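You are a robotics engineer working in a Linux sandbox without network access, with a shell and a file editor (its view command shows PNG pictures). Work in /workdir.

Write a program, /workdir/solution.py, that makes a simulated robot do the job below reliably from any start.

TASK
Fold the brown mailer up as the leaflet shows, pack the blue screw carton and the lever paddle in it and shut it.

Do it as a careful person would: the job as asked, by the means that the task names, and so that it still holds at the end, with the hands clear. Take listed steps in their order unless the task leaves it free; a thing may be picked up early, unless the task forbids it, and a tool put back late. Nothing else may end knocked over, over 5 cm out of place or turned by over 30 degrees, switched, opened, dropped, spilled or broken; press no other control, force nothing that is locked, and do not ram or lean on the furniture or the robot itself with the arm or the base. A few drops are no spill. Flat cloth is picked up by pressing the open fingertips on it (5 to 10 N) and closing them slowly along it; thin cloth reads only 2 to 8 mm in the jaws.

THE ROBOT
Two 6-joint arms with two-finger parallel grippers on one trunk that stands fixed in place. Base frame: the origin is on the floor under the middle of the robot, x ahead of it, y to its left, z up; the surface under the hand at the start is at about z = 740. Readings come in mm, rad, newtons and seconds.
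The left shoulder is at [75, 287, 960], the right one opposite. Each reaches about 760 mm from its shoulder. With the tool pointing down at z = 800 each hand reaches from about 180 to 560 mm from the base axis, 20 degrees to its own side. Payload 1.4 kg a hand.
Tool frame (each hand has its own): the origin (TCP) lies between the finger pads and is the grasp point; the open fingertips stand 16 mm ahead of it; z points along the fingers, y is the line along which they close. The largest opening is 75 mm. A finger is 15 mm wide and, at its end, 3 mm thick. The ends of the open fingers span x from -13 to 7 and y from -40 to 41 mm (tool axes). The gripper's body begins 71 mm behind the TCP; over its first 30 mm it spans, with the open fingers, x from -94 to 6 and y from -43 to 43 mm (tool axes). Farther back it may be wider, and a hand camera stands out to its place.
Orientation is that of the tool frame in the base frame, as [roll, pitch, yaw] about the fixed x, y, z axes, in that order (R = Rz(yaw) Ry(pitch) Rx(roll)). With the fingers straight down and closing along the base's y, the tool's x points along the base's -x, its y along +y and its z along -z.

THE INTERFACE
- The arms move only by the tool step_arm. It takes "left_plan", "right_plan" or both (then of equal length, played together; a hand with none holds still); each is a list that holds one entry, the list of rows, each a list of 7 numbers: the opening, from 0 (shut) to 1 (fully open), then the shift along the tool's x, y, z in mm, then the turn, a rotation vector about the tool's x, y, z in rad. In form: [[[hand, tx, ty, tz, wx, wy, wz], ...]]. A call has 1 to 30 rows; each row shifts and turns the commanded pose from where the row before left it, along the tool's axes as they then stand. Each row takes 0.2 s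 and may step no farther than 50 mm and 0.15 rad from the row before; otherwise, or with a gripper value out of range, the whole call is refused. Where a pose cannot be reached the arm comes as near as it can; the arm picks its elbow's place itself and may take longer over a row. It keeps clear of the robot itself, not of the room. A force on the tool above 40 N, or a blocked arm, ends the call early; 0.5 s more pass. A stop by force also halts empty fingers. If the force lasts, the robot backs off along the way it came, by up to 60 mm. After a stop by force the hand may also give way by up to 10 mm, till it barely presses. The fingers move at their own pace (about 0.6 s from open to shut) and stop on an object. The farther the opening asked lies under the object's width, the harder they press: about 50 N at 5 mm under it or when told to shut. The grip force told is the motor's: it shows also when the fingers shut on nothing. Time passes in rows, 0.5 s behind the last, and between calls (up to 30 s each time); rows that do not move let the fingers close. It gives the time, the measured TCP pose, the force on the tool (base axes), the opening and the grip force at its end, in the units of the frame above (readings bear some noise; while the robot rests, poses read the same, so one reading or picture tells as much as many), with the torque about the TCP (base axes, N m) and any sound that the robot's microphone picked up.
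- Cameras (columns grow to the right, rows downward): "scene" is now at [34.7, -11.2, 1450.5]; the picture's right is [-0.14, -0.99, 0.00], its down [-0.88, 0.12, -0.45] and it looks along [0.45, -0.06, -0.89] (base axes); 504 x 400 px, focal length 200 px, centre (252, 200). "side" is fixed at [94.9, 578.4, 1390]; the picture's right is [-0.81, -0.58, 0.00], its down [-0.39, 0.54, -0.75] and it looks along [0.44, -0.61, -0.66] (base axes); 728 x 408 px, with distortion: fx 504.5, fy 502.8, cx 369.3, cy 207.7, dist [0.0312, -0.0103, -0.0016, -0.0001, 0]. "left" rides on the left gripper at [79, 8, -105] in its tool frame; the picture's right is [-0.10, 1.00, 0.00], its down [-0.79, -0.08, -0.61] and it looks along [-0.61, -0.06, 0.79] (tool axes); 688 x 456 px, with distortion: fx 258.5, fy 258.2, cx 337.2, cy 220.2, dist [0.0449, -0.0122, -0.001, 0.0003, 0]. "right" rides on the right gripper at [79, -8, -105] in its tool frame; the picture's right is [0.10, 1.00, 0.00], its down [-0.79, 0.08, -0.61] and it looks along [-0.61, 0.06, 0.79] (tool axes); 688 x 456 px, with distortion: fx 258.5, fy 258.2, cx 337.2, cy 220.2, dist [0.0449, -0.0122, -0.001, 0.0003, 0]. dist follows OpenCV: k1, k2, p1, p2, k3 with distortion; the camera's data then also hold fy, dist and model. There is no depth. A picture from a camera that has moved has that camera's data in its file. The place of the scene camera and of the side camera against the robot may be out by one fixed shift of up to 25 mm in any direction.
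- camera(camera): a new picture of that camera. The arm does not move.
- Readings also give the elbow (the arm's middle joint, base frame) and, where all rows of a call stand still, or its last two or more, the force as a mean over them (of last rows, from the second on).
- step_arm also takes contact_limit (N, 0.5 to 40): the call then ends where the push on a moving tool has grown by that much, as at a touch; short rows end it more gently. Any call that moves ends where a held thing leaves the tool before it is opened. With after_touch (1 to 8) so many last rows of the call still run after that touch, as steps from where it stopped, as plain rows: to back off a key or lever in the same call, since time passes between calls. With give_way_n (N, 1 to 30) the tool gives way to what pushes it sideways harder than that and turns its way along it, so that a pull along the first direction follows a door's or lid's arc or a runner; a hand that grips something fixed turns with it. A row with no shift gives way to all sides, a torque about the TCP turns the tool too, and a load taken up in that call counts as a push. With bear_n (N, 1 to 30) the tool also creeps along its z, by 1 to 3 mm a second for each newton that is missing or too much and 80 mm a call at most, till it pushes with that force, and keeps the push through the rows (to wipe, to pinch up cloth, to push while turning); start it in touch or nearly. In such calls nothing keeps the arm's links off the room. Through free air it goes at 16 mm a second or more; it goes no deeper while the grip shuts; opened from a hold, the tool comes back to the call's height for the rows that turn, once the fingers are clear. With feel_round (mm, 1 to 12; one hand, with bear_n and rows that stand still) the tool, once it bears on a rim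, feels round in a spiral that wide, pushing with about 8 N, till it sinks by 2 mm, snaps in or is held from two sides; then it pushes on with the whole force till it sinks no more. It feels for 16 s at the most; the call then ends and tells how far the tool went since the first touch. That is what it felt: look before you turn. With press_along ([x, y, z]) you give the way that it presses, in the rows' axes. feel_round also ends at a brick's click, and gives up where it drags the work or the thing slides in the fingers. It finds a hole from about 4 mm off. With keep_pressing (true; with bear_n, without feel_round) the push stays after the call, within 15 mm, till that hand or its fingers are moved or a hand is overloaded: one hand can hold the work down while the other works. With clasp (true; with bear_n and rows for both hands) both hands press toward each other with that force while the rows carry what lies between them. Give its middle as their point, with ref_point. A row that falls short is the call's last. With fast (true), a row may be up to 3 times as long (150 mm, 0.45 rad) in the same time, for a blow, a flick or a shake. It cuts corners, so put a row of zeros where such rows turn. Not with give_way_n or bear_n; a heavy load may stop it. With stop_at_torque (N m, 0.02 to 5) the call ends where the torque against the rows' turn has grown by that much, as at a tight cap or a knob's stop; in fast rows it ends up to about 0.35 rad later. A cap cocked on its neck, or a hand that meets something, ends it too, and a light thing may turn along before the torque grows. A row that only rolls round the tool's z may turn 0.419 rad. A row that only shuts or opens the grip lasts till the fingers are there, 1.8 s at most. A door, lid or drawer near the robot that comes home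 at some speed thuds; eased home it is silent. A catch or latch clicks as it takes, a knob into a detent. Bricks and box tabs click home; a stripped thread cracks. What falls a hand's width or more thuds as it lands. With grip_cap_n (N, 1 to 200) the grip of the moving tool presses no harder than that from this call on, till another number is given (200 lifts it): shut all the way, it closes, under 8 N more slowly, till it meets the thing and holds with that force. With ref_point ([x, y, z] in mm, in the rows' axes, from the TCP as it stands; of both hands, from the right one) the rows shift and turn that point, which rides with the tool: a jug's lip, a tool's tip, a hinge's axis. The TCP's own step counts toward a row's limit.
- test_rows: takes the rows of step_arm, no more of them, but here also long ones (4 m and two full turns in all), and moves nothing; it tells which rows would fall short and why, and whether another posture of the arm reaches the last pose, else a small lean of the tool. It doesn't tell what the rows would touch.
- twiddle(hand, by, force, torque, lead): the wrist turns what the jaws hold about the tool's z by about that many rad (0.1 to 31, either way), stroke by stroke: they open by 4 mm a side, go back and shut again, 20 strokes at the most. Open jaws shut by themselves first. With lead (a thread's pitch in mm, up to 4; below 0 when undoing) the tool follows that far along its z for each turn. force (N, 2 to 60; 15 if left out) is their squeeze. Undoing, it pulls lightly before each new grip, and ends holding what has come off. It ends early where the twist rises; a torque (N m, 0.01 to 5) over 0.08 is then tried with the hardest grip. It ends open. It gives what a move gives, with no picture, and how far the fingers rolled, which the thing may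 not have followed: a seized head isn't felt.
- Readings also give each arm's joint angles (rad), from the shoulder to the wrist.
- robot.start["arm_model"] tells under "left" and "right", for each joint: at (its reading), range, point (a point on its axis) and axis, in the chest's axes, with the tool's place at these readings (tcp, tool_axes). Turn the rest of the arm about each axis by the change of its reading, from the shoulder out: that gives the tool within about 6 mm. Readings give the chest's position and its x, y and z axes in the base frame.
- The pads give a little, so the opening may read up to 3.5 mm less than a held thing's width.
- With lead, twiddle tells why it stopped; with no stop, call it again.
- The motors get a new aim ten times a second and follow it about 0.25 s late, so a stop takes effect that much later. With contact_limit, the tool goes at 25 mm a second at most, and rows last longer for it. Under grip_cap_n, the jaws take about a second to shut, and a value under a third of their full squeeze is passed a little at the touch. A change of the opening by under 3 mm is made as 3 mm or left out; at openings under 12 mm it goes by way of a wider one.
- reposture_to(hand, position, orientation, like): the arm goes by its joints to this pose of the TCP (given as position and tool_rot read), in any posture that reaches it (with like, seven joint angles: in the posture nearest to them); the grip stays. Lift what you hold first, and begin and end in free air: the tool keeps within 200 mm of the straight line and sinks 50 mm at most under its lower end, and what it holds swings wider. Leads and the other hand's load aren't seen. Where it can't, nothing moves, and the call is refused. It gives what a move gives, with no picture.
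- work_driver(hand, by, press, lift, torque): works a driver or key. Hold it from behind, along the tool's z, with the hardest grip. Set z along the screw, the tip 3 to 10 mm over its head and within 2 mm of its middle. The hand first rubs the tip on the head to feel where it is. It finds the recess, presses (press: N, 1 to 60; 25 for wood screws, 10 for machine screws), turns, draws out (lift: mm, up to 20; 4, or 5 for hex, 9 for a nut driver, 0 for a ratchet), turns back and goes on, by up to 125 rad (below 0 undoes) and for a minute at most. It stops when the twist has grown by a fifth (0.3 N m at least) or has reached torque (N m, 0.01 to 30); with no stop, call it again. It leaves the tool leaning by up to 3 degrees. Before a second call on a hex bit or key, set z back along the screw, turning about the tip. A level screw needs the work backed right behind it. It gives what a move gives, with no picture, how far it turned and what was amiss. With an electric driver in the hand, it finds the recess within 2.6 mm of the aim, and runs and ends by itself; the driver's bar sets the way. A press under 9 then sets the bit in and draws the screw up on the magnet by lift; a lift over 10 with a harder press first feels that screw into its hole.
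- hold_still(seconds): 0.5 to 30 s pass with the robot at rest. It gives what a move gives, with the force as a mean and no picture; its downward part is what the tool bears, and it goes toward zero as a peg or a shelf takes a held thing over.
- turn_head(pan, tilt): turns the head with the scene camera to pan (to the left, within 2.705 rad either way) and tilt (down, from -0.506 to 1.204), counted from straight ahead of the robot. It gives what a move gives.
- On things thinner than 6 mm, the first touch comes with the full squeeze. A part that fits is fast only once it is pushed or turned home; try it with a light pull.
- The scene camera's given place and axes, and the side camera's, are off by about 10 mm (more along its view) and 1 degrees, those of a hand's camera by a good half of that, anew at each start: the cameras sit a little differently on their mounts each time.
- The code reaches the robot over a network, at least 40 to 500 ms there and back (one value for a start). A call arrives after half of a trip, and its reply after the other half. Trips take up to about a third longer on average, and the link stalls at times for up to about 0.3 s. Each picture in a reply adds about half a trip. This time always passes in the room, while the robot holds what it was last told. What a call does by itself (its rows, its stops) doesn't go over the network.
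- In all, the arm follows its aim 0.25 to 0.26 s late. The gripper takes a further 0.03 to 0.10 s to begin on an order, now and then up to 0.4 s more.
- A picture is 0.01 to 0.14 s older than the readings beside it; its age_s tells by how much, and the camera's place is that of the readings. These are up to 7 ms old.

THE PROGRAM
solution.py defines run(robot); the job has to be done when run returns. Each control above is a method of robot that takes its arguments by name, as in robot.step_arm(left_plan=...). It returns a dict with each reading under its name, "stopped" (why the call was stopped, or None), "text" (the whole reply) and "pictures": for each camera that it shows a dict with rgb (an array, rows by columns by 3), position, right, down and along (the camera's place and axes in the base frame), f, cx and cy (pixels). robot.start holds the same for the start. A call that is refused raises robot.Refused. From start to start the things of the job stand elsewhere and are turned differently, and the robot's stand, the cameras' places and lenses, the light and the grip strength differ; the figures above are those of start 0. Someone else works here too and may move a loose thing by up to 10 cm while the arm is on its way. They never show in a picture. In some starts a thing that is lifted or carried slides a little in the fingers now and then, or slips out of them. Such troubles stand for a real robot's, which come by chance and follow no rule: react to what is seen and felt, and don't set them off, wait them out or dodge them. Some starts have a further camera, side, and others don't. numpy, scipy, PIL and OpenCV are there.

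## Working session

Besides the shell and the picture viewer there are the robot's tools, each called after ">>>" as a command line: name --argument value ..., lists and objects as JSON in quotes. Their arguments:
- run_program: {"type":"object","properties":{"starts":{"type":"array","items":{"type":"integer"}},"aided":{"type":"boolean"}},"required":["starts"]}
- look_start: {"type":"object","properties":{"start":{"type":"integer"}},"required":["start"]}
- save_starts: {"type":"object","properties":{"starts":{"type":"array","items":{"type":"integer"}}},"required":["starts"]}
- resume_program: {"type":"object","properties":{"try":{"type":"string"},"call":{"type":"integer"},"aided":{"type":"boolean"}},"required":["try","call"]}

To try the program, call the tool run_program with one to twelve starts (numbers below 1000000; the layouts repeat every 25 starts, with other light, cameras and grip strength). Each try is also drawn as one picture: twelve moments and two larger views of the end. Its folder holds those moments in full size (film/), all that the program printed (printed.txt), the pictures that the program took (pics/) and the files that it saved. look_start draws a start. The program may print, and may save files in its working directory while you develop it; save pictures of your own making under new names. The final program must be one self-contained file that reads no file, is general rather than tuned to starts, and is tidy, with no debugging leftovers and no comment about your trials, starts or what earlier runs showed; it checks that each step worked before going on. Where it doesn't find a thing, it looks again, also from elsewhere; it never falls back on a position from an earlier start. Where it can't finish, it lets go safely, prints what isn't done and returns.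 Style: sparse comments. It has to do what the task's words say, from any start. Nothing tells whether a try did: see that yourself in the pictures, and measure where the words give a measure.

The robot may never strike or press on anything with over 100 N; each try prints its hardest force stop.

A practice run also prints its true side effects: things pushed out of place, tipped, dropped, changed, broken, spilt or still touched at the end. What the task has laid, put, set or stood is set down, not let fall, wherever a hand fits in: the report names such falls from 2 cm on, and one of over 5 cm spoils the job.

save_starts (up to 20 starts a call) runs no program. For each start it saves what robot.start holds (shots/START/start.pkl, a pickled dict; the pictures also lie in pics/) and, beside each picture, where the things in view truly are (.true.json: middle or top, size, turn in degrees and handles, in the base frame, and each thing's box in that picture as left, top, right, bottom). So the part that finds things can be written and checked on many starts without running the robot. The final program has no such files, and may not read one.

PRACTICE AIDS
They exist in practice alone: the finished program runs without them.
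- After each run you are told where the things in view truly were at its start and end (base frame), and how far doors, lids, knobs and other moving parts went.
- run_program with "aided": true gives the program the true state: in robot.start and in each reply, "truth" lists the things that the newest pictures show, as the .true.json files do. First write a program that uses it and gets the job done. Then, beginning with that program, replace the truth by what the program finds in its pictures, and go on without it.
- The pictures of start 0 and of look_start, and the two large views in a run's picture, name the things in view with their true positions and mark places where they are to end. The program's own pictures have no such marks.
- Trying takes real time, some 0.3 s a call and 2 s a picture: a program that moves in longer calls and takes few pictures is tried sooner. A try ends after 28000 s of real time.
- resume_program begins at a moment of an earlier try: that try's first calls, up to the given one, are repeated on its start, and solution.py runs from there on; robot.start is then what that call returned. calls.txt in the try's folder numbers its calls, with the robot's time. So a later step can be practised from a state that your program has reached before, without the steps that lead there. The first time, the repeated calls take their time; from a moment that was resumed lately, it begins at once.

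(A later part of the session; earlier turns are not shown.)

```bash
cd /workdir && cut -c1-200 $(ls -dt runs/*/ | head -1)log.txt
```

```text
STEP 11
== roll the left side call 319 t 658.2
#322 pinched side wall | box 0 1 -1 | back=88 front=88 Lbe=75 Lfe=80 lid=-22 Rbe=90 Rinner=98 Router=90 Rwall top=83 | tip 91 -2 28 off 1 -2 -2 F -1 -1 -6 o9 g33
#323 slid | box 3 4 -2 |  | tip 94 0 30 off 4 0 -0 F -3 -1 -7 o9 g33
#327 obs err [-1.3  0.6] 0.1 moved [2.6 3.5] -1.6 share 58  | 
#329 obs err [-1.1  0.7] 0.0 moved [0.2 0.1] -0.1 share 77  | 
lift 14 25
plant left [-5.1 -8.2 -1.7]
plant left [ 6.5 21.9 -3. ]
plant left [-2.1 -7.1 -3.6]
squeeze -2.5 69.0
#354 stroke | box 2 -1 -0 | Linner=26 Lwall top=7 | tip 26 -6 18 off -5 -6 -1 F -11 -5 -26 o65 g7
squeeze -2.5 65.1
#357 stroke | box 2 -1 -0 | back=86 Lbe=77 Linner=42 | tip 27 -6 19 off -1 -6 -0 F -11 -5 -26 o61 g8
#360 obs err [-1.6  0.7] -0.2 moved [0.5 0. ] -0.2 share 78 Linner:14/17 | Lbe=84 Linner=17
#364 over | box 18 14 -7 | back=88 Lbe=93 Lfe=91 Louter=90 Lwall top=11 lid=-24 | tip 3 -42 73 off 20 -12 4 F -15 -10 -6 o52 g0
FAILED roll the left side the side flap does not bend over
#371 obs err [-0.8  0.6] -0.1 moved [17.4 14.6] -6.0 share 95 tuck flap:29/22 Lbe:97/92 Linner:23/19 Louter:47/48 Lfe:82/85 Lwall top:0/1 lid:-31/-24 | Lfe=85 Linner=19 Louter=48 tuck flap=22
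== roll the left side call 371 t 749.4
#374 pinched side wall | box -0 0 -1 |  | tip 91 -0 29 off 2 -0 -1 F -0 2 -7 o9 g37
#375 slid | box 2 -2 -2 |  | tip 92 -4 29 off 2 -4 -1 F -2 3 -8 o9 g38
#379 obs err [-1.3  0.9] 0.6 moved [ 0.6 -1.2] -1.1 share 80  | 
#383 over | box 2 0 -1 | Lfe=90 Linner=43 Louter=90 Lwall top=43 | tip -22 -29 74 off -1 1 -2 F -8 -7 -1 o52 g1
#384 in | box 3 2 -2 | Linner=37 Lwall top=99 | tip -21 -30 31 off -4 3 6 F -10 -10 -18 o49 g1
#385 press 12 3 0 -21 lean -23 | box 3 2 -2 |  | tip -24 -28 29 off -4 3 1 F -11 -7 -17 o49 g2
#386 press 18 8 0 -18 lean -20 | box 3 2 -2 | Linner=40 | tip -23 -27 29 off -3 1 3 F -18 -9 -21 o50 g4
#387 press 20 12 0 -15 lean -16 | box 3 2 -2 | Linner=44 | tip -21 -27 27 off -0 -1 3 F -21 -9 -25 o50 g6
#388 press 20 12 0 -14 lean -14 | box 3 2 -2 | Linner=46 | tip -20 -28 27 off 2 -2 4 F -23 -9 -27 o50 g7
  [ 389 STOPPED stopped in row 11 (left hand): the held thing left the tool; the comma forces before [-5.3, 21.3, 30.2] [2.8, 2.1, 17.8] after [-1.5, 0.2, 2.0] [-0.1, -1.1, 2.0] ]
#395 pinched side wall | box 4 3 -3 | Lbe=90 Linner=111 Lwall top=69 | tip -87 29 29 off 3 -2 -2 F -8 -5 8 o9 g57
  [ 396 heard : click, click ]
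#396 press 8 0 0 None lean -2 | box 4 3 -3 | Linner=100 Lwall top=80 | tip -8 -28 27 off -2 0 1 F 0 -3 -15 o9 g6
#397 press 23 5 3 None lean -3 | box 4 3 -3 | Linner=98 Lwall top=82 | tip -8 -22 16 off 1 6 -8 F 0 -1 -24 o9 g4
#403 obs err [-0.1  0.2] 0.8 moved [4.1 3.4] -1.8 share 98 lid:-26/-23 tuck flap:26/22 | Linner=96
END 11@811 83 96 90 82
== end call 403 t 811.0
real s 195.7 {'step_arm': array([ 77., 187., 152.]), 'camera': array([6., 3., 0.]), 'reposture_to': array([1., 1., 1.])}
```

```bash
cd /workdir && sed -i 's/leverage = 1.07  #/leverage = 1.08  #/; s/min(self.leverage + 0.09, 1.25)/min(self.leverage + 0.08, 1.24)/' dev/p5_job.py && diff dev_125/p5_job.py dev/p5_job.py; python dry.py -q 2>&1 | tail -15; cp full.py solution.py
```

```text
223a224,225
>     leverage = 1.08  # by how much the fingertip's way round a side wall's crease is widened
> 
296c298
<             if self.angles.get(inner, 0) > enough:
---
>             if self.angles.get(inner, 0) > enough or self.angles.get(("outer", s), 0) > 25:
322c324,325
<         start = fork(*SCOOP[0][:6])
---
>         scoop = [(u * self.leverage, z * self.leverage, *rest) for u, z, *rest in SCOOP]
>         start = fork(*scoop[0][:6])
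328c331
<         self.trace([fork], SCOOP)
---
>         self.trace([fork], scoop)
330c333,334
<         if apply(inv(fork.frame), arm.tip()[:3, 3])[0] > 2:
---
>         if apply(inv(fork.frame), arm.tip()[:3, 3])[0] > -5:  # a fingertip on the crease itself only shoves the mailer
>             self.leverage = min(self.leverage + 0.08, 1.24)
332c336,337
<         self.trace([fork], SCOOP[-1:] + CURL, rest=2)
---
>         self.leverage = Sides.leverage
>         self.trace([fork], scoop[-1:] + CURL, rest=2)
   shove right [144.  86.   0.] [ 478.9 -186.8  740. ] [498.6 -15.9 740. ] [ 0.3  0.1 -0.9] -> [333.4  13.2] 49.2
   front lift left 1 0 25 (32, 42, 40, 38)
layout 20 edge 194.0 [371.0, 19.0] -31.0
   front lift right -1 0 25 (32, 42, 40, 38)
layout 21 edge 335.0 [474.0, -111.0] -8.0
   shove right [200.   55.5   0. ] [ 515.  -318.7  740. ] [ 365.2 -288.6  740. ] [ 0.2 -0.  -1. ] -> [430.8 -91.7] -33.9
   front lift right -1 0 25 (32, 42, 40, 38)
layout 22 edge 287.0 [512.0, -150.0] -119.0
   shove right [-144.   86.    0.] [ 608.5 -301.8  740. ] [ 515.5 -156.6  740. ] [ 0.5 -0.  -0.9] -> [399.7 -35.2] -105.5
   front lift left -1 16 25 (32, 42, 40, 38)
layout 23 edge 293.0 [434.0, 96.0] -40.0
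   shove left [-230.5    0.     0. ] [591.2 283.3 740. ] [586.3 112.  740. ] [ 0.5 -0.  -0.9] -> [394.8 -16.2] -56.2
   front lift right -1 0 25 (32, 42, 40, 38)
layout 24 edge 242.0 [446.0, -204.0] 54.0
   front lift right 1 16 25 (32, 42, 40, 38)
```

>>> run_program --starts '[140,141,142,143,144,145,146,147,148,149,150,151]' --aided true

```text
start 140: the program ran to its end; ended at 860 s after 501 calls; force stops 1, the hardest at 40 N; side effects: none; picture: runs/131_start140/film.png
truly, at the start (base frame, mm): brown mailer middle [395.0, 48.0, 741.0], turned -56.0 degrees; blue screw carton middle [311.0, 351.0, 750.0], turned -17.0 degrees; brown mailer inside top [398.0, 50.0, 743.0], turned -56.0 degrees; lever paddle middle [519.0, -405.0, 748.0], turned 100.0 degrees; brown mailer left outer wall middle [323.0, 152.0, 741.0], turned to -0.0 degrees (shut 90.0, open 0.0); brown mailer left front ear middle [257.0, 93.0, 741.0], turned to -0.0 degrees (shut 90.0, open 0.0); brown mailer left wall top middle [303.0, 182.0, 741.0], turned to 0.0 degrees (shut 90.0, open 0.0); brown mailer left inner wall middle [283.0, 211.0, 741.0], turned to 0.0 degrees (shut 90.0, open 0.0); brown mailer left back ear middle [402.0, 193.0, 741.0], turned to 0.0 degrees (shut 90.0, open 0.0); brown mailer front wall middle [321.0, -2.0, 741.0], turned to 0.0 degrees (shut 90.0, open 0.0); brown mailer back wall middle [468.0, 99.0, 741.0], turned to -0.0 degrees (shut 90.0, open 0.0); brown mailer left lid wing middle [480.0, 235.0, 741.0], turned to 0.0 degrees (shut 90.0, open 0.0); brown mailer right front ear middle [387.0, -96.0, 741.0], turned to -0.0 degrees (shut 90.0, open 0.0); brown mailer lid middle [540.0, 148.0, 741.0], turned to -0.0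 degrees (shut 90.0, open 0.0); brown mailer right outer wall middle [466.0, -56.0, 741.0], turned to -0.0 degrees (shut 90.0, open 0.0); brown mailer right back ear middle [532.0, 3.0, 741.0], turned to 0.0 degrees (shut 90.0, open 0.0)
truly, at the end (base frame, mm): brown mailer middle [466.0, -5.0, 741.0], turned -85.0 degrees; blue screw carton middle [464.0, 28.0, 753.0], turned 8.0 degrees; brown mailer inside top [469.0, -4.0, 743.0], turned -85.0 degrees; brown mailer right wall top middle [474.0, -95.0, 807.0], turned to 89.3 degrees (shut 90.0, open 0.0); brown mailer left wall top middle [457.0, 85.0, 807.0], turned to 89.8 degrees (shut 90.0, open 0.0)
truly, parts that move: brown mailer left outer wall turns from 90 (shut) to 0 (open) degrees: -0 at the start, -0.3 to 90.5 on the way, 89.6 at the end; brown mailer left front ear turns from 90 (shut) to 0 (open) degrees: -0 at the start, -65.5 to 154 on the way, 89.5 at the end; brown mailer left wall top turns from 90 (shut) to 0 (open) degrees: 0 at the start, -0.5 to 99.2 on the way, 89.8 at the end; brown mailer left inner wall turns from 90 (shut) to 0 (open) degrees: 0 at the start, 0 to 110.3 on the way, 89.5 at the end; brown mailer left back ear turns from 90 (shut) to 0 (open) degrees: 0 at the start, -28.4 to 172 on the way, 89.5 at the end; brown mailer front wall turns from 90 (shut) to 0 (open) degrees: 0 at the start, 0 to 157.2 on the way, 89.3 at the end; brown mailer back wall turns from 90 (shut) to 0 (open) degrees: -0 at the start, -0 to 147.3 on the way, 90.9 at the end; brown mailer left lid wing turns from 90 (shut) to 0 (open) degrees: 0 at the start, -1.2 to 172 on the way, 103.2 at the end

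start 141: the program ran to its end; ended at 504 s after 258 calls; force stops 0; side effects: none; picture: runs/131_start141/film.png
truly, at the start (base frame, mm): brown mailer middle [402.0, -59.0, 741.0], turned -64.0 degrees; blue screw carton middle [438.0, 294.0, 750.0], turned 100.0 degrees; brown mailer inside top [406.0, -57.0, 743.0], turned -64.0 degrees; lever paddle middle [338.0, -377.0, 748.0], turned 148.0 degrees; brown mailer left inner wall middle [314.0, 118.0, 741.0], turned to 0.0 degrees (shut 90.0, open 0.0); brown mailer left wall top middle [330.0, 86.0, 741.0], turned to 0.0 degrees (shut 90.0, open 0.0); brown mailer front wall middle [323.0, -98.0, 741.0], turned to 0.0 degrees (shut 90.0, open 0.0); brown mailer left front ear middle [273.0, 5.0, 741.0], turned to -0.0 degrees (shut 90.0, open 0.0); brown mailer left outer wall middle [346.0, 54.0, 741.0], turned to -0.0 degrees (shut 90.0, open 0.0); brown mailer right front ear middle [375.0, -201.0, 741.0], turned to -0.0 degrees (shut 90.0, open 0.0); brown mailer left back ear middle [430.0, 83.0, 741.0], turned to 0.0 degrees (shut 90.0, open 0.0); brown mailer right outer wall middle [458.0, -172.0, 741.0], turned to -0.0 degrees (shut 90.0, open 0.0); brown mailer right wall top middle [474.0, -204.0, 741.0], turned to 0.0 degrees (shut 90.0, open 0.0); brown mailer right inner wall middle [490.0, -235.0, 741.0], turned to 0.0 degrees (shut 90.0, open 0.0); brown mailer back wall middle [482.0, -19.0, 741.0], turned to -0.0 degrees (shut 90.0, open 0.0); brown mailer right back ear middle [532.0, -123.0, 741.0], turned to 0.0 degrees (shut 90.0, open 0.0)
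truly, at the end (base frame, mm): brown mailer middle [368.0, -3.0, 741.0], turned 32.0 degrees; blue screw carton middle [383.0, 456.0, 750.0], turned -180.0 degrees; brown mailer inside top [366.0, 1.0, 743.0], turned 32.0 degrees; lever paddle middle [338.0, -377.0, 748.0], turned 148.0 degrees; brown mailer tuck flap middle [287.0, 128.0, 916.0], turned to 20.7 degrees (shut 90.0, open 0.0); brown mailer right lid wing middle [400.0, 147.0, 846.0], turned to 0.2 degrees (shut 90.0, open 0.0); brown mailer lid middle [310.0, 91.0, 846.0], turned to -22.9 degrees (shut 90.0, open 0.0); brown mailer left front ear middle [313.0, -132.0, 761.0], turned to 0.0 degrees (shut 90.0, open 0.0); brown mailer right back ear middle [428.0, 118.0, 770.0], turned to -13.6 degrees (shut 90.0, open 0.0); brown mailer left inner wall middle [201.0, -106.0, 741.0], turned to -0.0 degrees (shut 90.0, open 0.0); brown mailer left lid wing middle [220.0, 35.0, 846.0], turned to 0.4 degrees (shut 90.0, open 0.0); brown mailer left wall top middle [231.0, -88.0, 742.0], turned to -0.0 degrees (shut 90.0, open 0.0); brown mailer back wall middle [333.0, 53.0, 773.0], turned to 73.4 degrees (shut 90.0, open 0.0)
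truly, parts that move: brown mailer left inner wall turns from 90 (shut) to 0 (open) degrees: 0 at the start, 0 to 0 on the way, -0 at the end; brown mailer left wall top turns from 90 (shut) to 0 (open) degrees: 0 at the start, 0 to 0 on the way, -0 at the end; brown mailer front wall turns from 90 (shut) to 0 (open) degrees: 0 at the start, -0.1 to 96.4 on the way, 38.8 at the end; brown mailer left front ear turns from 90 (shut) to 0 (open) degrees: -0 at the start, -0 to 0.1 on the way, 0 at the end; brown mailer left outer wall turns from 90 (shut) to 0 (open) degrees: -0 at the start, -0 to 0.6 on the way, 0 at the end; brown mailer right front ear turns from 90 (shut) to 0 (open) degrees: -0 at the start, -0 to -0 on the way, -0 at the end; brown mailer left back ear turns from 90 (shut) to 0 (open) degrees: 0 at the start, -37 to 0.5 on the way, -16.5 at the end; brown mailer right outer wall turns from 90 (shut) to 0 (open) degrees: -0 at the start, -0 to -0 on the way, 0 at the end
Trouble while trying to raise the front wall: the mailer is not in sight
Trouble while trying to raise the front wall: left hand out of reach, approached as far as the arm can: row 5 (row 5: the arm would meet the robot's body; short by 9.0 mm and 0.017 rad)
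Trouble while trying to raise the front wall: the mailer is not in sight

start 142: the program ran to its end; ended at 509 s after 257 calls; force stops 0; side effects: none; picture: runs/131_start142/film.png
truly, at the start (base frame, mm): brown mailer middle [357.0, -41.0, 741.0], turned -51.0 degrees; blue screw carton middle [348.0, 232.0, 750.0], turned 166.0 degrees; brown mailer inside top [360.0, -39.0, 743.0], turned -51.0 degrees; lever paddle middle [270.0, -320.0, 748.0], turned 40.0 degrees; brown mailer right front ear middle [361.0, -186.0, 741.0], turned to -0.0 degrees (shut 90.0, open 0.0); brown mailer front wall middle [288.0, -97.0, 741.0], turned to 0.0 degrees (shut 90.0, open 0.0); brown mailer right outer wall middle [436.0, -139.0, 741.0], turned to -0.0 degrees (shut 90.0, open 0.0); brown mailer left outer wall middle [277.0, 57.0, 741.0], turned to -0.0 degrees (shut 90.0, open 0.0); brown mailer left wall top middle [254.0, 85.0, 741.0], turned to 0.0 degrees (shut 90.0, open 0.0); brown mailer right wall top middle [459.0, -167.0, 741.0], turned to 0.0 degrees (shut 90.0, open 0.0); brown mailer left inner wall middle [232.0, 112.0, 741.0], turned to 0.0 degrees (shut 90.0, open 0.0); brown mailer right inner wall middle [481.0, -194.0, 741.0], turned to 0.0 degrees (shut 90.0, open 0.0); brown mailer left front ear middle [216.0, -7.0, 741.0], turned to -0.0 degrees (shut 90.0, open 0.0); brown mailer left back ear middle [352.0, 103.0, 741.0], turned to 0.0 degrees (shut 90.0, open 0.0); brown mailer right back ear middle [497.0, -75.0, 741.0], turned to 0.0 degrees (shut 90.0, open 0.0); brown mailer back wall middle [426.0, 15.0, 741.0], turned to -0.0 degrees (shut 90.0, open 0.0)
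truly, at the end (base frame, mm): brown mailer middle [376.0, -36.0, 741.0], turned 16.0 degrees; blue screw carton middle [381.0, 458.0, 750.0], turned 180.0 degrees; brown mailer inside top [375.0, -32.0, 743.0], turned 16.0 degrees; lever paddle middle [389.0, -455.0, 748.0], turned -4.0 degrees; brown mailer tuck flap middle [337.0, 99.0, 923.0], turned to 21.7 degrees (shut 90.0, open 0.0); brown mailer left front ear middle [287.0, -146.0, 760.0], turned to 0.0 degrees (shut 90.0, open 0.0); brown mailer lid middle [348.0, 62.0, 850.0], turned to -22.4 degrees (shut 90.0, open 0.0); brown mailer front wall middle [398.0, -115.0, 761.0], turned to 36.2 degrees (shut 90.0, open 0.0); brown mailer right lid wing middle [450.0, 91.0, 850.0], turned to 0.1 degrees (shut 90.0, open 0.0); brown mailer left inner wall middle [186.0, -89.0, 742.0], turned to -0.0 degrees (shut 90.0, open 0.0); brown mailer left lid wing middle [246.0, 34.0, 850.0], turned to 0.2 degrees (shut 90.0, open 0.0); brown mailer left wall top middle [220.0, -80.0, 742.0], turned to -0.0 degrees (shut 90.0, open 0.0); brown mailer left outer wall middle [254.0, -70.0, 742.0], turned to 0.1 degrees (shut 90.0, open 0.0)
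truly, parts that move: brown mailer right front ear turns from 90 (shut) to 0 (open) degrees: -0 at the start, -0 to -0 on the way, 0 at the end; brown mailer front wall turns from 90 (shut) to 0 (open) degrees: 0 at the start, 0 to 89.3 on the way, 36.2 at the end; brown mailer right outer wall turns from 90 (shut) to 0 (open) degrees: -0 at the start, -0 to 0.1 on the way, 0 at the end; brown mailer left outer wall turns from 90 (shut) to 0 (open) degrees: -0 at the start, -0 to 0.2 on the way, 0.1 at the end; brown mailer left wall top turns from 90 (shut) to 0 (open) degrees: 0 at the start, 0 to 0 on the way, -0 at the end; brown mailer right wall top turns from 90 (shut) to 0 (open) degrees: 0 at the start, 0 to 0 on the way, 0 at the end; brown mailer left inner wall turns from 90 (shut) to 0 (open) degrees: 0 at the start, 0 to 0 on the way, -0 at the end; brown mailer right inner wall turns from 90 (shut) to 0 (open) degrees: 0 at the start, 0 to 0 on the way, -0 at the end

start 143: the program ran to its end; ended at 987 s after 484 calls; force stops 1, the hardest at 40 N; side effects: none; picture: runs/131_start143/film.png
truly, at the start (base frame, mm): brown mailer middle [464.0, 69.0, 741.0], turned -78.0 degrees; blue screw carton middle [563.0, 434.0, 750.0], turned 68.0 degrees; brown mailer inside top [468.0, 70.0, 743.0], turned -78.0 degrees; lever paddle middle [475.0, -302.0, 748.0], turned -13.0 degrees; brown mailer right front ear middle [401.0, -61.0, 741.0], turned to -0.0 degrees (shut 90.0, open 0.0); brown mailer front wall middle [377.0, 51.0, 741.0], turned to 0.0 degrees (shut 90.0, open 0.0); brown mailer right outer wall middle [489.0, -54.0, 741.0], turned to -0.0 degrees (shut 90.0, open 0.0); brown mailer right wall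 top middle [497.0, -89.0, 741.0], turned to 0.0 degrees (shut 90.0, open 0.0); brown mailer right inner wall middle [504.0, -124.0, 741.0], turned to 0.0 degrees (shut 90.0, open 0.0); brown mailer left front ear middle [355.0, 164.0, 741.0], turned to -0.0 degrees (shut 90.0, open 0.0); brown mailer left inner wall middle [424.0, 262.0, 741.0], turned to 0.0 degrees (shut 90.0, open 0.0); brown mailer right back ear middle [573.0, -26.0, 741.0], turned to 0.0 degrees (shut 90.0, open 0.0); brown mailer left outer wall middle [438.0, 193.0, 741.0], turned to -0.0 degrees (shut 90.0, open 0.0); brown mailer back wall middle [551.0, 87.0, 741.0], turned to -0.0 degrees (shut 90.0, open 0.0); brown mailer left wall top middle [431.0, 228.0, 741.0], turned to 0.0 degrees (shut 90.0, open 0.0)
truly, at the end (base frame, mm): brown mailer middle [473.0, -15.0, 741.0], turned -85.0 degrees; blue screw carton middle [471.0, 11.0, 753.0], turned 3.0 degrees; brown mailer inside top [477.0, -15.0, 743.0], turned -85.0 degrees; lever paddle middle [483.0, -51.0, 751.0], turned 1.0 degrees; brown mailer right front ear middle [450.0, -108.0, 773.0], turned to 89.5 degrees (shut 90.0, open 0.0); brown mailer right wall top middle [482.0, -105.0, 807.0], turned to 88.9 degrees (shut 90.0, open 0.0)
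truly, parts that move: brown mailer right front ear turns from 90 (shut) to 0 (open) degrees: -0 at the start, -60.7 to 155.7 on the way, 89.5 at the end; brown mailer front wall turns from 90 (shut) to 0 (open) degrees: 0 at the start, 0 to 157.8 on the way, 89.3 at the end; brown mailer right outer wall turns from 90 (shut) to 0 (open) degrees: -0 at the start, -0.1 to 90.4 on the way, 89.6 at the end; brown mailer right wall top turns from 90 (shut) to 0 (open) degrees: 0 at the start, 0 to 90.3 on the way, 88.9 at the end; brown mailer right inner wall turns from 90 (shut) to 0 (open) degrees: 0 at the start, -0.1 to 110.5 on the way, 90.4 at the end; brown mailer left front ear turns from 90 (shut) to 0 (open) degrees: -0 at the start, -67.4 to 153.3 on the way, 89.5 at the end; brown mailer left inner wall turns from 90 (shut) to 0 (open) degrees: 0 at the start, -0.5 to 110.6 on the way, 89.7 at the end; brown mailer right back ear turns from 90 (shut) to 0 (open) degrees: 0 at the start, -42.7 to 168.2 on the way, 89.5 at the end

start 144: the program ran to its end; ended at 883 s after 491 calls; force stops 1, the hardest at 40 N; side effects: none; picture: runs/131_start144/film.png
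truly, at the start (base frame, mm): brown mailer middle [338.0, -75.0, 741.0], turned -67.0 degrees; blue screw carton middle [257.0, 211.0, 750.0], turned -113.0 degrees; brown mailer inside top [342.0, -73.0, 743.0], turned -67.0 degrees; lever paddle middle [513.0, -335.0, 748.0], turned -167.0 degrees; brown mailer left back ear middle [373.0, 66.0, 741.0], turned to 0.0 degrees (shut 90.0, open 0.0); brown mailer left wall top middle [274.0, 74.0, 741.0], turned to 0.0 degrees (shut 90.0, open 0.0); brown mailer left outer wall middle [288.0, 41.0, 741.0], turned to -0.0 degrees (shut 90.0, open 0.0); brown mailer left inner wall middle [260.0, 106.0, 741.0], turned to 0.0 degrees (shut 90.0, open 0.0); brown mailer left lid wing middle [458.0, 93.0, 741.0], turned to 0.0 degrees (shut 90.0, open 0.0); brown mailer left front ear middle [212.0, -4.0, 741.0], turned to -0.0 degrees (shut 90.0, open 0.0); brown mailer back wall middle [420.0, -39.0, 741.0], turned to -0.0 degrees (shut 90.0, open 0.0); brown mailer lid middle [500.0, -4.0, 741.0], turned to -0.0 degrees (shut 90.0, open 0.0); brown mailer front wall middle [257.0, -110.0, 741.0], turned to 0.0 degrees (shut 90.0, open 0.0); brown mailer tuck flap middle [577.0, 29.0, 741.0], turned to -0.0 degrees (shut 90.0, open 0.0); brown mailer right back ear middle [464.0, -145.0, 741.0], turned to 0.0 degrees (shut 90.0, open 0.0); brown mailer right outer wall middle [388.0, -190.0, 741.0], turned to -0.0 degrees (shut 90.0, open 0.0)
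truly, at the end (base frame, mm): brown mailer middle [481.0, -11.0, 741.0], turned -85.0 degrees; blue screw carton middle [477.0, 19.0, 753.0], turned 5.0 degrees; brown mailer inside top [485.0, -11.0, 743.0], turned -85.0 degrees; lever paddle middle [486.0, -46.0, 751.0], turned -175.0 degrees; brown mailer right front ear middle [458.0, -104.0, 773.0], turned to 89.5 degrees (shut 90.0, open 0.0); brown mailer right wall top middle [489.0, -101.0, 807.0], turned to 89.5 degrees (shut 90.0, open 0.0)
truly, parts that move: brown mailer left back ear turns from 90 (shut) to 0 (open) degrees: 0 at the start, -28.6 to 172 on the way, 89.5 at the end; brown mailer left wall top turns from 90 (shut) to 0 (open) degrees: 0 at the start, -0.2 to 98.9 on the way, 89.6 at the end; brown mailer left outer wall turns from 90 (shut) to 0 (open) degrees: -0 at the start, -0.4 to 90.5 on the way, 89.6 at the end; brown mailer left inner wall turns from 90 (shut) to 0 (open) degrees: 0 at the start, -0.1 to 107.7 on the way, 89.7 at the end; brown mailer left lid wing turns from 90 (shut) to 0 (open) degrees: 0 at the start, -0.8 to 172 on the way, 103.2 at the end; brown mailer left front ear turns from 90 (shut) to 0 (open) degrees: -0 at the start, -68.4 to 153.2 on the way, 89.5 at the end; brown mailer back wall turns from 90 (shut) to 0 (open) degrees: -0 at the start, -0 to 147.3 on the way, 90.9 at the end; brown mailer lid turns from 90 (shut) to 0 (open) degrees: -0 at the start, -45.5 to 91.5 on the way, 91.5 at the end

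start 145: the program ran to its end; ended at 979 s after 510 calls; force stops 3, the hardest at 40 N; side effects: none; picture: runs/131_start145/film.png
truly, at the start (base frame, mm): brown mailer middle [371.0, 19.0, 741.0], turned -121.0 degrees; blue screw carton middle [306.0, 284.0, 750.0], turned -162.0 degrees; brown mailer inside top [374.0, 17.0, 743.0], turned -121.0 degrees; lever paddle middle [280.0, -281.0, 748.0], turned 33.0 degrees; brown mailer right wall top middle [287.0, -120.0, 741.0], turned to 0.0 degrees (shut 90.0, open 0.0); brown mailer front wall middle [295.0, 65.0, 741.0], turned to 0.0 degrees (shut 90.0, open 0.0); brown mailer right outer wall middle [306.0, -89.0, 741.0], turned to -0.0 degrees (shut 90.0, open 0.0); brown mailer right inner wall middle [269.0, -150.0, 741.0], turned to 0.0 degrees (shut 90.0, open 0.0); brown mailer right front ear middle [236.0, -34.0, 741.0], turned to -0.0 degrees (shut 90.0, open 0.0); brown mailer left front ear middle [355.0, 163.0, 741.0], turned to -0.0 degrees (shut 90.0, open 0.0); brown mailer right back ear middle [386.0, -125.0, 741.0], turned to 0.0 degrees (shut 90.0, open 0.0); brown mailer left outer wall middle [436.0, 127.0, 741.0], turned to -0.0 degrees (shut 90.0, open 0.0); brown mailer back wall middle [447.0, -27.0, 741.0], turned to -0.0 degrees (shut 90.0, open 0.0); brown mailer left wall top middle [454.0, 157.0, 741.0], turned to 0.0 degrees (shut 90.0, open 0.0); brown mailer right lid wing middle [467.0, -163.0, 741.0], turned to 0.0 degrees (shut 90.0, open 0.0); brown mailer left inner wall middle [473.0, 188.0, 741.0], turned to 0.0 degrees (shut 90.0, open 0.0)
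truly, at the end (base frame, mm): brown mailer middle [482.0, -15.0, 741.0], turned -87.0 degrees; blue screw carton middle [479.0, 19.0, 753.0], turned -177.0 degrees; brown mailer inside top [486.0, -15.0, 743.0], turned -87.0 degrees; lever paddle middle [487.0, -50.0, 751.0], turned 2.0 degrees; brown mailer right wall top middle [486.0, -105.0, 807.0], turned to 88.6 degrees (shut 90.0, open 0.0)
truly, parts that move: brown mailer right wall top turns from 90 (shut) to 0 (open) degrees: 0 at the start, -0.1 to 90.1 on the way, 88.6 at the end; brown mailer front wall turns from 90 (shut) to 0 (open) degrees: 0 at the start, 0 to 158 on the way, 89.3 at the end; brown mailer right outer wall turns from 90 (shut) to 0 (open) degrees: -0 at the start, -0.1 to 90.4 on the way, 89.6 at the end; brown mailer right inner wall turns from 90 (shut) to 0 (open) degrees: 0 at the start, -0.1 to 115.8 on the way, 90.7 at the end; brown mailer right front ear turns from 90 (shut) to 0 (open) degrees: -0 at the start, -68.1 to 154.3 on the way, 89.5 at the end; brown mailer left front ear turns from 90 (shut) to 0 (open) degrees: -0 at the start, -61.3 to 153.5 on the way, 89.5 at the end; brown mailer right back ear turns from 90 (shut) to 0 (open) degrees: 0 at the start, -28.3 to 164.9 on the way, 89.5 at the end; brown mailer left outer wall turns from 90 (shut) to 0 (open) degrees: -0 at the start, -0.1 to 90.7 on the way, 89.6 at the end
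Trouble while trying to move the lever paddle aside: the jaws missed the lever paddle

start 146: the program ran to its end; ended at 988 s after 537 calls; force stops 1, the hardest at 40 N; side effects: none; picture: runs/131_start146/film.png
truly, at the start (base frame, mm): brown mailer middle [474.0, -111.0, 741.0], turned -98.0 degrees; blue screw carton middle [452.0, 204.0, 750.0], turned -177.0 degrees; brown mailer inside top [478.0, -112.0, 743.0], turned -98.0 degrees; lever paddle middle [512.0, -486.0, 748.0], turned -46.0 degrees; brown mailer right front ear middle [371.0, -212.0, 741.0], turned to -0.0 degrees (shut 90.0, open 0.0); brown mailer right outer wall middle [456.0, -236.0, 741.0], turned to -0.0 degrees (shut 90.0, open 0.0); brown mailer right wall top middle [451.0, -272.0, 741.0], turned to 0.0 degrees (shut 90.0, open 0.0); brown mailer front wall middle [387.0, -98.0, 741.0], turned to 0.0 degrees (shut 90.0, open 0.0); brown mailer right inner wall middle [446.0, -306.0, 741.0], turned to 0.0 degrees (shut 90.0, open 0.0); brown mailer left front ear middle [404.0, 15.0, 741.0], turned to -0.0 degrees (shut 90.0, open 0.0); brown mailer right back ear middle [544.0, -238.0, 741.0], turned to 0.0 degrees (shut 90.0, open 0.0); brown mailer back wall middle [563.0, -124.0, 741.0], turned to -0.0 degrees (shut 90.0, open 0.0); brown mailer left outer wall middle [493.0, 13.0, 741.0], turned to -0.0 degrees (shut 90.0, open 0.0); brown mailer left wall top middle [498.0, 49.0, 741.0], turned to 0.0 degrees (shut 90.0, open 0.0); brown mailer left inner wall middle [503.0, 84.0, 741.0], turned to 0.0 degrees (shut 90.0, open 0.0); brown mailer right lid wing middle [634.0, -242.0, 741.0], turned to 0.0 degrees (shut 90.0, open 0.0)
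truly, at the end (base frame, mm): brown mailer middle [489.0, -2.0, 741.0], turned -84.0 degrees; blue screw carton middle [485.0, 32.0, 753.0], turned -175.0 degrees; brown mailer inside top [493.0, -1.0, 743.0], turned -84.0 degrees; lever paddle middle [496.0, -41.0, 751.0], turned 3.0 degrees; brown mailer left wall top middle [480.0, 88.0, 807.0], turned to 89.7 degrees (shut 90.0, open 0.0); brown mailer left front ear middle [448.0, 84.0, 773.0], turned to 89.5 degrees (shut 90.0, open 0.0)
truly, parts that move: brown mailer right front ear turns from 90 (shut) to 0 (open) degrees: -0 at the start, -67.8 to 155.1 on the way, 89.5 at the end; brown mailer right outer wall turns from 90 (shut) to 0 (open) degrees: -0 at the start, -0.5 to 90.4 on the way, 89.7 at the end; brown mailer right wall top turns from 90 (shut) to 0 (open) degrees: 0 at the start, -0.9 to 81.3 on the way, 79.9 at the end; brown mailer front wall turns from 90 (shut) to 0 (open) degrees: 0 at the start, 0 to 157.9 on the way, 89.3 at the end; brown mailer right inner wall turns from 90 (shut) to 0 (open) degrees: 0 at the start, 0 to 115.1 on the way, 99.4 at the end; brown mailer left front ear turns from 90 (shut) to 0 (open) degrees: -0 at the start, -62.2 to 152.3 on the way, 89.5 at the end; brown mailer right back ear turns from 90 (shut) to 0 (open) degrees: 0 at the start, -25.7 to 169.2 on the way, 89.5 at the end; brown mailer back wall turns from 90 (shut) to 0 (open) degrees: -0 at the start, -0 to 145.8 on the way, 90.9 at the end
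Trouble while trying to pack the screw carton: the jaws missed the screw carton

start 147: the program ran to its end; ended at 1082 s after 557 calls; force stops 1, the hardest at 40 N; side effects: none; picture: runs/131_start147/film.png
truly, at the start (base frame, mm): brown mailer middle [512.0, -150.0, 741.0], turned 151.0 degrees; blue screw carton middle [454.0, 175.0, 750.0], turned -38.0 degrees; brown mailer inside top [510.0, -153.0, 743.0], turned 151.0 degrees; lever paddle middle [456.0, -500.0, 748.0], turned 20.0 degrees; brown mailer right lid wing middle [333.0, -251.0, 741.0], turned to 0.0 degrees (shut 90.0, open 0.0); brown mailer right back ear middle [369.0, -170.0, 741.0], turned to 0.0 degrees (shut 90.0, open 0.0); brown mailer lid middle [425.0, -304.0, 741.0], turned to -0.0 degrees (shut 90.0, open 0.0); brown mailer tuck flap middle [384.0, -376.0, 741.0], turned to -0.0 degrees (shut 90.0, open 0.0); brown mailer back wall middle [468.0, -227.0, 741.0], turned to -0.0 degrees (shut 90.0, open 0.0); brown mailer right outer wall middle [402.0, -88.0, 741.0], turned to -0.0 degrees (shut 90.0, open 0.0); brown mailer right wall top middle [371.0, -70.0, 741.0], turned to 0.0 degrees (shut 90.0, open 0.0); brown mailer right inner wall middle [340.0, -53.0, 741.0], turned to 0.0 degrees (shut 90.0, open 0.0); brown mailer left lid wing middle [517.0, -356.0, 741.0], turned to 0.0 degrees (shut 90.0, open 0.0); brown mailer left back ear middle [569.0, -283.0, 741.0], turned to 0.0 degrees (shut 90.0, open 0.0); brown mailer right front ear middle [455.0, -17.0, 741.0], turned to -0.0 degrees (shut 90.0, open 0.0); brown mailer front wall middle [556.0, -73.0, 741.0], turned to 0.0 degrees (shut 90.0, open 0.0)
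truly, at the end (base frame, mm): brown mailer middle [474.0, -17.0, 741.0], turned -88.0 degrees; blue screw carton middle [476.0, 16.0, 753.0], turned 1.0 degrees; lever paddle middle [482.0, -52.0, 751.0], turned 2.0 degrees; brown mailer right wall top middle [477.0, -107.0, 807.0], turned to 88.2 degrees (shut 90.0, open 0.0); brown mailer right outer wall middle [477.0, -110.0, 774.0], turned to 89.6 degrees (shut 90.0, open 0.0)
truly, parts that move: brown mailer right lid wing turns from 90 (shut) to 0 (open) degrees: 0 at the start, -0.1 to 172 on the way, 103.2 at the end; brown mailer right back ear turns from 90 (shut) to 0 (open) degrees: 0 at the start, -32.2 to 168.8 on the way, 89.5 at the end; brown mailer lid turns from 90 (shut) to 0 (open) degrees: -0 at the start, -42.9 to 91.5 on the way, 91.5 at the end; brown mailer tuck flap turns from 90 (shut) to 0 (open) degrees: -0 at the start, -0 to 128.7 on the way, 88.1 at the end; brown mailer back wall turns from 90 (shut) to 0 (open) degrees: -0 at the start, -0.1 to 148.1 on the way, 90.9 at the end; brown mailer right outer wall turns from 90 (shut) to 0 (open) degrees: -0 at the start, -0.4 to 90.4 on the way, 89.6 at the end; brown mailer right wall top turns from 90 (shut) to 0 (open) degrees: 0 at the start, -0.1 to 90.6 on the way, 88.2 at the end; brown mailer right inner wall turns from 90 (shut) to 0 (open) degrees: 0 at the start, 0 to 114.9 on the way, 91.1 at the end
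Trouble while trying to pack the screw carton: the screw carton is no longer where it was

start 148: the program ran to its end; ended at 1046 s after 500 calls; force stops 0; side effects: none; picture: runs/131_start148/film.png
truly, at the start (base frame, mm): brown mailer middle [434.0, 96.0, 741.0], turned -130.0 degrees; blue screw carton middle [424.0, 425.0, 750.0], turned -148.0 degrees; brown mailer inside top [437.0, 93.0, 743.0], turned -130.0 degrees; lever paddle middle [398.0, -224.0, 748.0], turned -114.0 degrees; brown mailer front wall middle [365.0, 153.0, 741.0], turned to 0.0 degrees (shut 90.0, open 0.0); brown mailer left front ear middle [440.0, 240.0, 741.0], turned to -0.0 degrees (shut 90.0, open 0.0); brown mailer right inner wall middle [307.0, -55.0, 741.0], turned to 0.0 degrees (shut 90.0, open 0.0); brown mailer right front ear middle [293.0, 64.0, 741.0], turned to -0.0 degrees (shut 90.0, open 0.0); brown mailer right wall top middle [330.0, -28.0, 741.0], turned to -0.0 degrees (shut 90.0, open 0.0); brown mailer right outer wall middle [353.0, -1.0, 741.0], turned to -0.0 degrees (shut 90.0, open 0.0); brown mailer left outer wall middle [514.0, 193.0, 741.0], turned to -0.0 degrees (shut 90.0, open 0.0); brown mailer left wall top middle [537.0, 220.0, 741.0], turned to 0.0 degrees (shut 90.0, open 0.0); brown mailer right back ear middle [427.0, -48.0, 741.0], turned to 0.0 degrees (shut 90.0, open 0.0); brown mailer left inner wall middle [560.0, 247.0, 741.0], turned to 0.0 degrees (shut 90.0, open 0.0); brown mailer back wall middle [502.0, 39.0, 741.0], turned to -0.0 degrees (shut 90.0, open 0.0); brown mailer left back ear middle [574.0, 128.0, 741.0], turned to 0.0 degrees (shut 90.0, open 0.0)
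truly, at the end (base frame, mm): brown mailer middle [478.0, -12.0, 741.0], turned -85.0 degrees; blue screw carton middle [478.0, 23.0, 753.0], turned -175.0 degrees; brown mailer inside top [482.0, -12.0, 743.0], turned -85.0 degrees; lever paddle middle [482.0, -48.0, 751.0], turned -176.0 degrees; brown mailer right front ear middle [454.0, -104.0, 773.0], turned to 89.5 degrees (shut 90.0, open 0.0); brown mailer right wall top middle [485.0, -102.0, 807.0], turned to 88.9 degrees (shut 90.0, open 0.0)
truly, parts that move: brown mailer front wall turns from 90 (shut) to 0 (open) degrees: 0 at the start, 0 to 157.5 on the way, 89.3 at the end; brown mailer left front ear turns from 90 (shut) to 0 (open) degrees: -0 at the start, -60 to 154 on the way, 89.5 at the end; brown mailer right inner wall turns from 90 (shut) to 0 (open) degrees: 0 at the start, -0.1 to 113.8 on the way, 90.4 at the end; brown mailer right front ear turns from 90 (shut) to 0 (open) degrees: -0 at the start, -66.6 to 155.1 on the way, 89.5 at the end; brown mailer right wall top turns from 90 (shut) to 0 (open) degrees: -0 at the start, -0.1 to 90.7 on the way, 88.9 at the end; brown mailer right outer wall turns from 90 (shut) to 0 (open) degrees: -0 at the start, -0.5 to 90.4 on the way, 89.6 at the end; brown mailer left outer wall turns from 90 (shut) to 0 (open) degrees: -0 at the start, -0.4 to 90.6 on the way, 89.6 at the end; brown mailer left wall top turns from 90 (shut) to 0 (open) degrees: 0 at the start, -0.1 to 97.3 on the way, 85.2 at the end

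start 149: the program ran to its end; ended at 962 s after 563 calls; force stops 2, the hardest at 40 N; side effects: none; picture: runs/131_start149/film.png
truly, at the start (base frame, mm): brown mailer middle [446.0, -204.0, 741.0], turned -36.0 degrees; blue screw carton middle [433.0, 177.0, 750.0], turned -47.0 degrees; brown mailer inside top [449.0, -200.0, 743.0], turned -36.0 degrees; lever paddle middle [390.0, -438.0, 748.0], turned -60.0 degrees; brown mailer left inner wall middle [287.0, -88.0, 741.0], turned to 0.0 degrees (shut 90.0, open 0.0); brown mailer front wall middle [394.0, -276.0, 741.0], turned to 0.0 degrees (shut 90.0, open 0.0); brown mailer left wall top middle [315.0, -109.0, 741.0], turned to 0.0 degrees (shut 90.0, open 0.0); brown mailer left front ear middle [302.0, -207.0, 741.0], turned to -0.0 degrees (shut 90.0, open 0.0); brown mailer left back ear middle [404.0, -65.0, 741.0], turned to 0.0 degrees (shut 90.0, open 0.0); brown mailer left outer wall middle [344.0, -130.0, 741.0], turned to -0.0 degrees (shut 90.0, open 0.0); brown mailer right front ear middle [488.0, -342.0, 741.0], turned to -0.0 degrees (shut 90.0, open 0.0); brown mailer left lid wing middle [464.0, 2.0, 741.0], turned to 0.0 degrees (shut 90.0, open 0.0); brown mailer right outer wall middle [549.0, -277.0, 741.0], turned to -0.0 degrees (shut 90.0, open 0.0); brown mailer back wall middle [499.0, -131.0, 741.0], turned to -0.0 degrees (shut 90.0, open 0.0); brown mailer right wall top middle [578.0, -298.0, 741.0], turned to 0.0 degrees (shut 90.0, open 0.0); brown mailer lid middle [550.0, -61.0, 741.0], turned to -0.0 degrees (shut 90.0, open 0.0)
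truly, at the end (base frame, mm): brown mailer middle [472.0, -4.0, 741.0], turned -85.0 degrees; blue screw carton middle [472.0, 27.0, 753.0], turned 5.0 degrees; brown mailer inside top [476.0, -3.0, 743.0], turned -85.0 degrees; brown mailer right front ear middle [448.0, -96.0, 773.0], turned to 89.5 degrees (shut 90.0, open 0.0); brown mailer right wall top middle [480.0, -94.0, 806.0], turned to 92.3 degrees (shut 90.0, open 0.0); brown mailer left wall top middle [465.0, 86.0, 807.0], turned to 89.2 degrees (shut 90.0, open 0.0)
truly, parts that move: brown mailer left inner wall turns from 90 (shut) to 0 (open) degrees: 0 at the start, 0 to 110.1 on the way, 90.2 at the end; brown mailer front wall turns from 90 (shut) to 0 (open) degrees: 0 at the start, 0 to 159.9 on the way, 89.3 at the end; brown mailer left wall top turns from 90 (shut) to 0 (open) degrees: 0 at the start, -0.2 to 89.3 on the way, 89.2 at the end; brown mailer left front ear turns from 90 (shut) to 0 (open) degrees: -0 at the start, -73.2 to 152.5 on the way, 89.5 at the end; brown mailer left back ear turns from 90 (shut) to 0 (open) degrees: 0 at the start, -30.3 to 167.8 on the way, 89.5 at the end; brown mailer left outer wall turns from 90 (shut) to 0 (open) degrees: -0 at the start, -0.1 to 90.7 on the way, 89.6 at the end; brown mailer right front ear turns from 90 (shut) to 0 (open) degrees: -0 at the start, -73.2 to 158.6 on the way, 89.5 at the end; brown mailer left lid wing turns from 90 (shut) to 0 (open) degrees: 0 at the start, -0.8 to 172 on the way, 103.2 at the end

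start 150: the program ran to its end; ended at 954 s after 521 calls; force stops 3, the hardest at 40 N; side effects: none; picture: runs/131_start150/film.png
truly, at the start (base frame, mm): brown mailer middle [409.0, -14.0, 741.0], turned -60.0 degrees; blue screw carton middle [405.0, 286.0, 750.0], turned 154.0 degrees; brown mailer inside top [412.0, -12.0, 743.0], turned -60.0 degrees; lever paddle middle [398.0, -335.0, 748.0], turned -112.0 degrees; brown mailer left wall top middle [329.0, 127.0, 741.0], turned to 0.0 degrees (shut 90.0, open 0.0); brown mailer left outer wall middle [346.0, 95.0, 741.0], turned to -0.0 degrees (shut 90.0, open 0.0); brown mailer left inner wall middle [311.0, 157.0, 741.0], turned to 0.0 degrees (shut 90.0, open 0.0); brown mailer left front ear middle [276.0, 43.0, 741.0], turned to -0.0 degrees (shut 90.0, open 0.0); brown mailer left back ear middle [428.0, 129.0, 741.0], turned to 0.0 degrees (shut 90.0, open 0.0); brown mailer front wall middle [332.0, -58.0, 741.0], turned to 0.0 degrees (shut 90.0, open 0.0); brown mailer right front ear middle [390.0, -157.0, 741.0], turned to -0.0 degrees (shut 90.0, open 0.0); brown mailer back wall middle [486.0, 30.0, 741.0], turned to -0.0 degrees (shut 90.0, open 0.0); brown mailer left lid wing middle [510.0, 166.0, 741.0], turned to 0.0 degrees (shut 90.0, open 0.0); brown mailer right outer wall middle [471.0, -123.0, 741.0], turned to -0.0 degrees (shut 90.0, open 0.0); brown mailer right wall top middle [489.0, -155.0, 741.0], turned to 0.0 degrees (shut 90.0, open 0.0); brown mailer lid middle [562.0, 73.0, 741.0], turned to -0.0 degrees (shut 90.0, open 0.0)
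truly, at the end (base frame, mm): brown mailer middle [489.0, -10.0, 741.0], turned -85.0 degrees; blue screw carton middle [487.0, 20.0, 753.0], turned -177.0 degrees; brown mailer inside top [493.0, -9.0, 743.0], turned -85.0 degrees; lever paddle middle [496.0, -43.0, 751.0], turned -176.0 degrees; brown mailer right front ear middle [464.0, -102.0, 773.0], turned to 89.5 degrees (shut 90.0, open 0.0); brown mailer right wall top middle [496.0, -100.0, 807.0], turned to 80.1 degrees (shut 90.0, open 0.0); brown mailer right outer wall middle [496.0, -103.0, 774.0], turned to 89.7 degrees (shut 90.0, open 0.0)
truly, parts that move: brown mailer left wall top turns from 90 (shut) to 0 (open) degrees: 0 at the start, 0 to 83 on the way, 82.8 at the end; brown mailer left outer wall turns from 90 (shut) to 0 (open) degrees: -0 at the start, -0.3 to 90.7 on the way, 89.6 at the end; brown mailer left inner wall turns from 90 (shut) to 0 (open) degrees: 0 at the start, 0 to 111.6 on the way, 96.5 at the end; brown mailer left front ear turns from 90 (shut) to 0 (open) degrees: -0 at the start, -66 to 154.4 on the way, 89.5 at the end; brown mailer left back ear turns from 90 (shut) to 0 (open) degrees: 0 at the start, -26.3 to 165.5 on the way, 89.5 at the end; brown mailer front wall turns from 90 (shut) to 0 (open) degrees: 0 at the start, 0 to 157.4 on the way, 89.3 at the end; brown mailer right front ear turns from 90 (shut) to 0 (open) degrees: -0 at the start, -59.9 to 156.2 on the way, 89.5 at the end; brown mailer back wall turns from 90 (shut) to 0 (open) degrees: -0 at the start, -0 to 146 on the way, 90.9 at the end
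Trouble while trying to fold the right ears: stopped in row 7 (right hand): the force on the tool passed its limit at 40 N (the readings are from after the stop); the commanded pose is now the measured one

start 151: the program ran to its end; ended at 903 s after 531 calls; force stops 0; side effects: none; picture: runs/131_start151/film.png
truly, at the start (base frame, mm): brown mailer middle [423.0, -30.0, 741.0], turned -71.0 degrees; blue screw carton middle [521.0, 347.0, 750.0], turned 57.0 degrees; brown mailer inside top [427.0, -29.0, 743.0], turned -71.0 degrees; lever paddle middle [348.0, -388.0, 748.0], turned -156.0 degrees; brown mailer right front ear middle [379.0, -168.0, 741.0], turned to -0.0 degrees (shut 90.0, open 0.0); brown mailer right outer wall middle [465.0, -149.0, 741.0], turned to -0.0 degrees (shut 90.0, open 0.0); brown mailer right wall top middle [477.0, -183.0, 741.0], turned to 0.0 degrees (shut 90.0, open 0.0); brown mailer front wall middle [340.0, -60.0, 741.0], turned to 0.0 degrees (shut 90.0, open 0.0); brown mailer left inner wall middle [358.0, 156.0, 741.0], turned to 0.0 degrees (shut 90.0, open 0.0); brown mailer left wall top middle [370.0, 122.0, 741.0], turned to 0.0 degrees (shut 90.0, open 0.0); brown mailer right inner wall middle [489.0, -216.0, 741.0], turned to 0.0 degrees (shut 90.0, open 0.0); brown mailer left front ear middle [303.0, 49.0, 741.0], turned to -0.0 degrees (shut 90.0, open 0.0); brown mailer left outer wall middle [382.0, 89.0, 741.0], turned to -0.0 degrees (shut 90.0, open 0.0); brown mailer left back ear middle [468.0, 107.0, 741.0], turned to 0.0 degrees (shut 90.0, open 0.0); brown mailer right back ear middle [544.0, -110.0, 741.0], turned to 0.0 degrees (shut 90.0, open 0.0); brown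 mailer back wall middle [508.0, -1.0, 741.0], turned to -0.0 degrees (shut 90.0, open 0.0)
truly, at the end (base frame, mm): brown mailer middle [473.0, -19.0, 741.0], turned -86.0 degrees; blue screw carton middle [468.0, 15.0, 753.0], turned 5.0 degrees; brown mailer inside top [477.0, -18.0, 743.0], turned -86.0 degrees; lever paddle middle [478.0, -56.0, 751.0], turned -177.0 degrees; brown mailer right front ear middle [447.0, -111.0, 773.0], turned to 89.5 degrees (shut 90.0, open 0.0); brown mailer right wall top middle [478.0, -109.0, 807.0], turned to 82.6 degrees (shut 90.0, open 0.0); brown mailer right outer wall middle [479.0, -112.0, 774.0], turned to 89.6 degrees (shut 90.0, open 0.0)
truly, parts that move: brown mailer right front ear turns from 90 (shut) to 0 (open) degrees: -0 at the start, -61.5 to 157 on the way, 89.5 at the end; brown mailer right outer wall turns from 90 (shut) to 0 (open) degrees: -0 at the start, -0.1 to 90.4 on the way, 89.6 at the end; brown mailer right wall top turns from 90 (shut) to 0 (open) degrees: 0 at the start, 0 to 84.1 on the way, 82.6 at the end; brown mailer front wall turns from 90 (shut) to 0 (open) degrees: 0 at the start, 0 to 158.1 on the way, 89.3 at the end; brown mailer left inner wall turns from 90 (shut) to 0 (open) degrees: 0 at the start, -0.5 to 108.9 on the way, 90.2 at the end; brown mailer left wall top turns from 90 (shut) to 0 (open) degrees: 0 at the start, -1.1 to 99.2 on the way, 89.2 at the end; brown mailer right inner wall turns from 90 (shut) to 0 (open) degrees: 0 at the start, -0.1 to 115.5 on the way, 96.7 at the end; brown mailer left front ear turns from 90 (shut) to 0 (open) degrees: -0 at the start, -68.5 to 153.8 on the way, 89.5 at the end
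```

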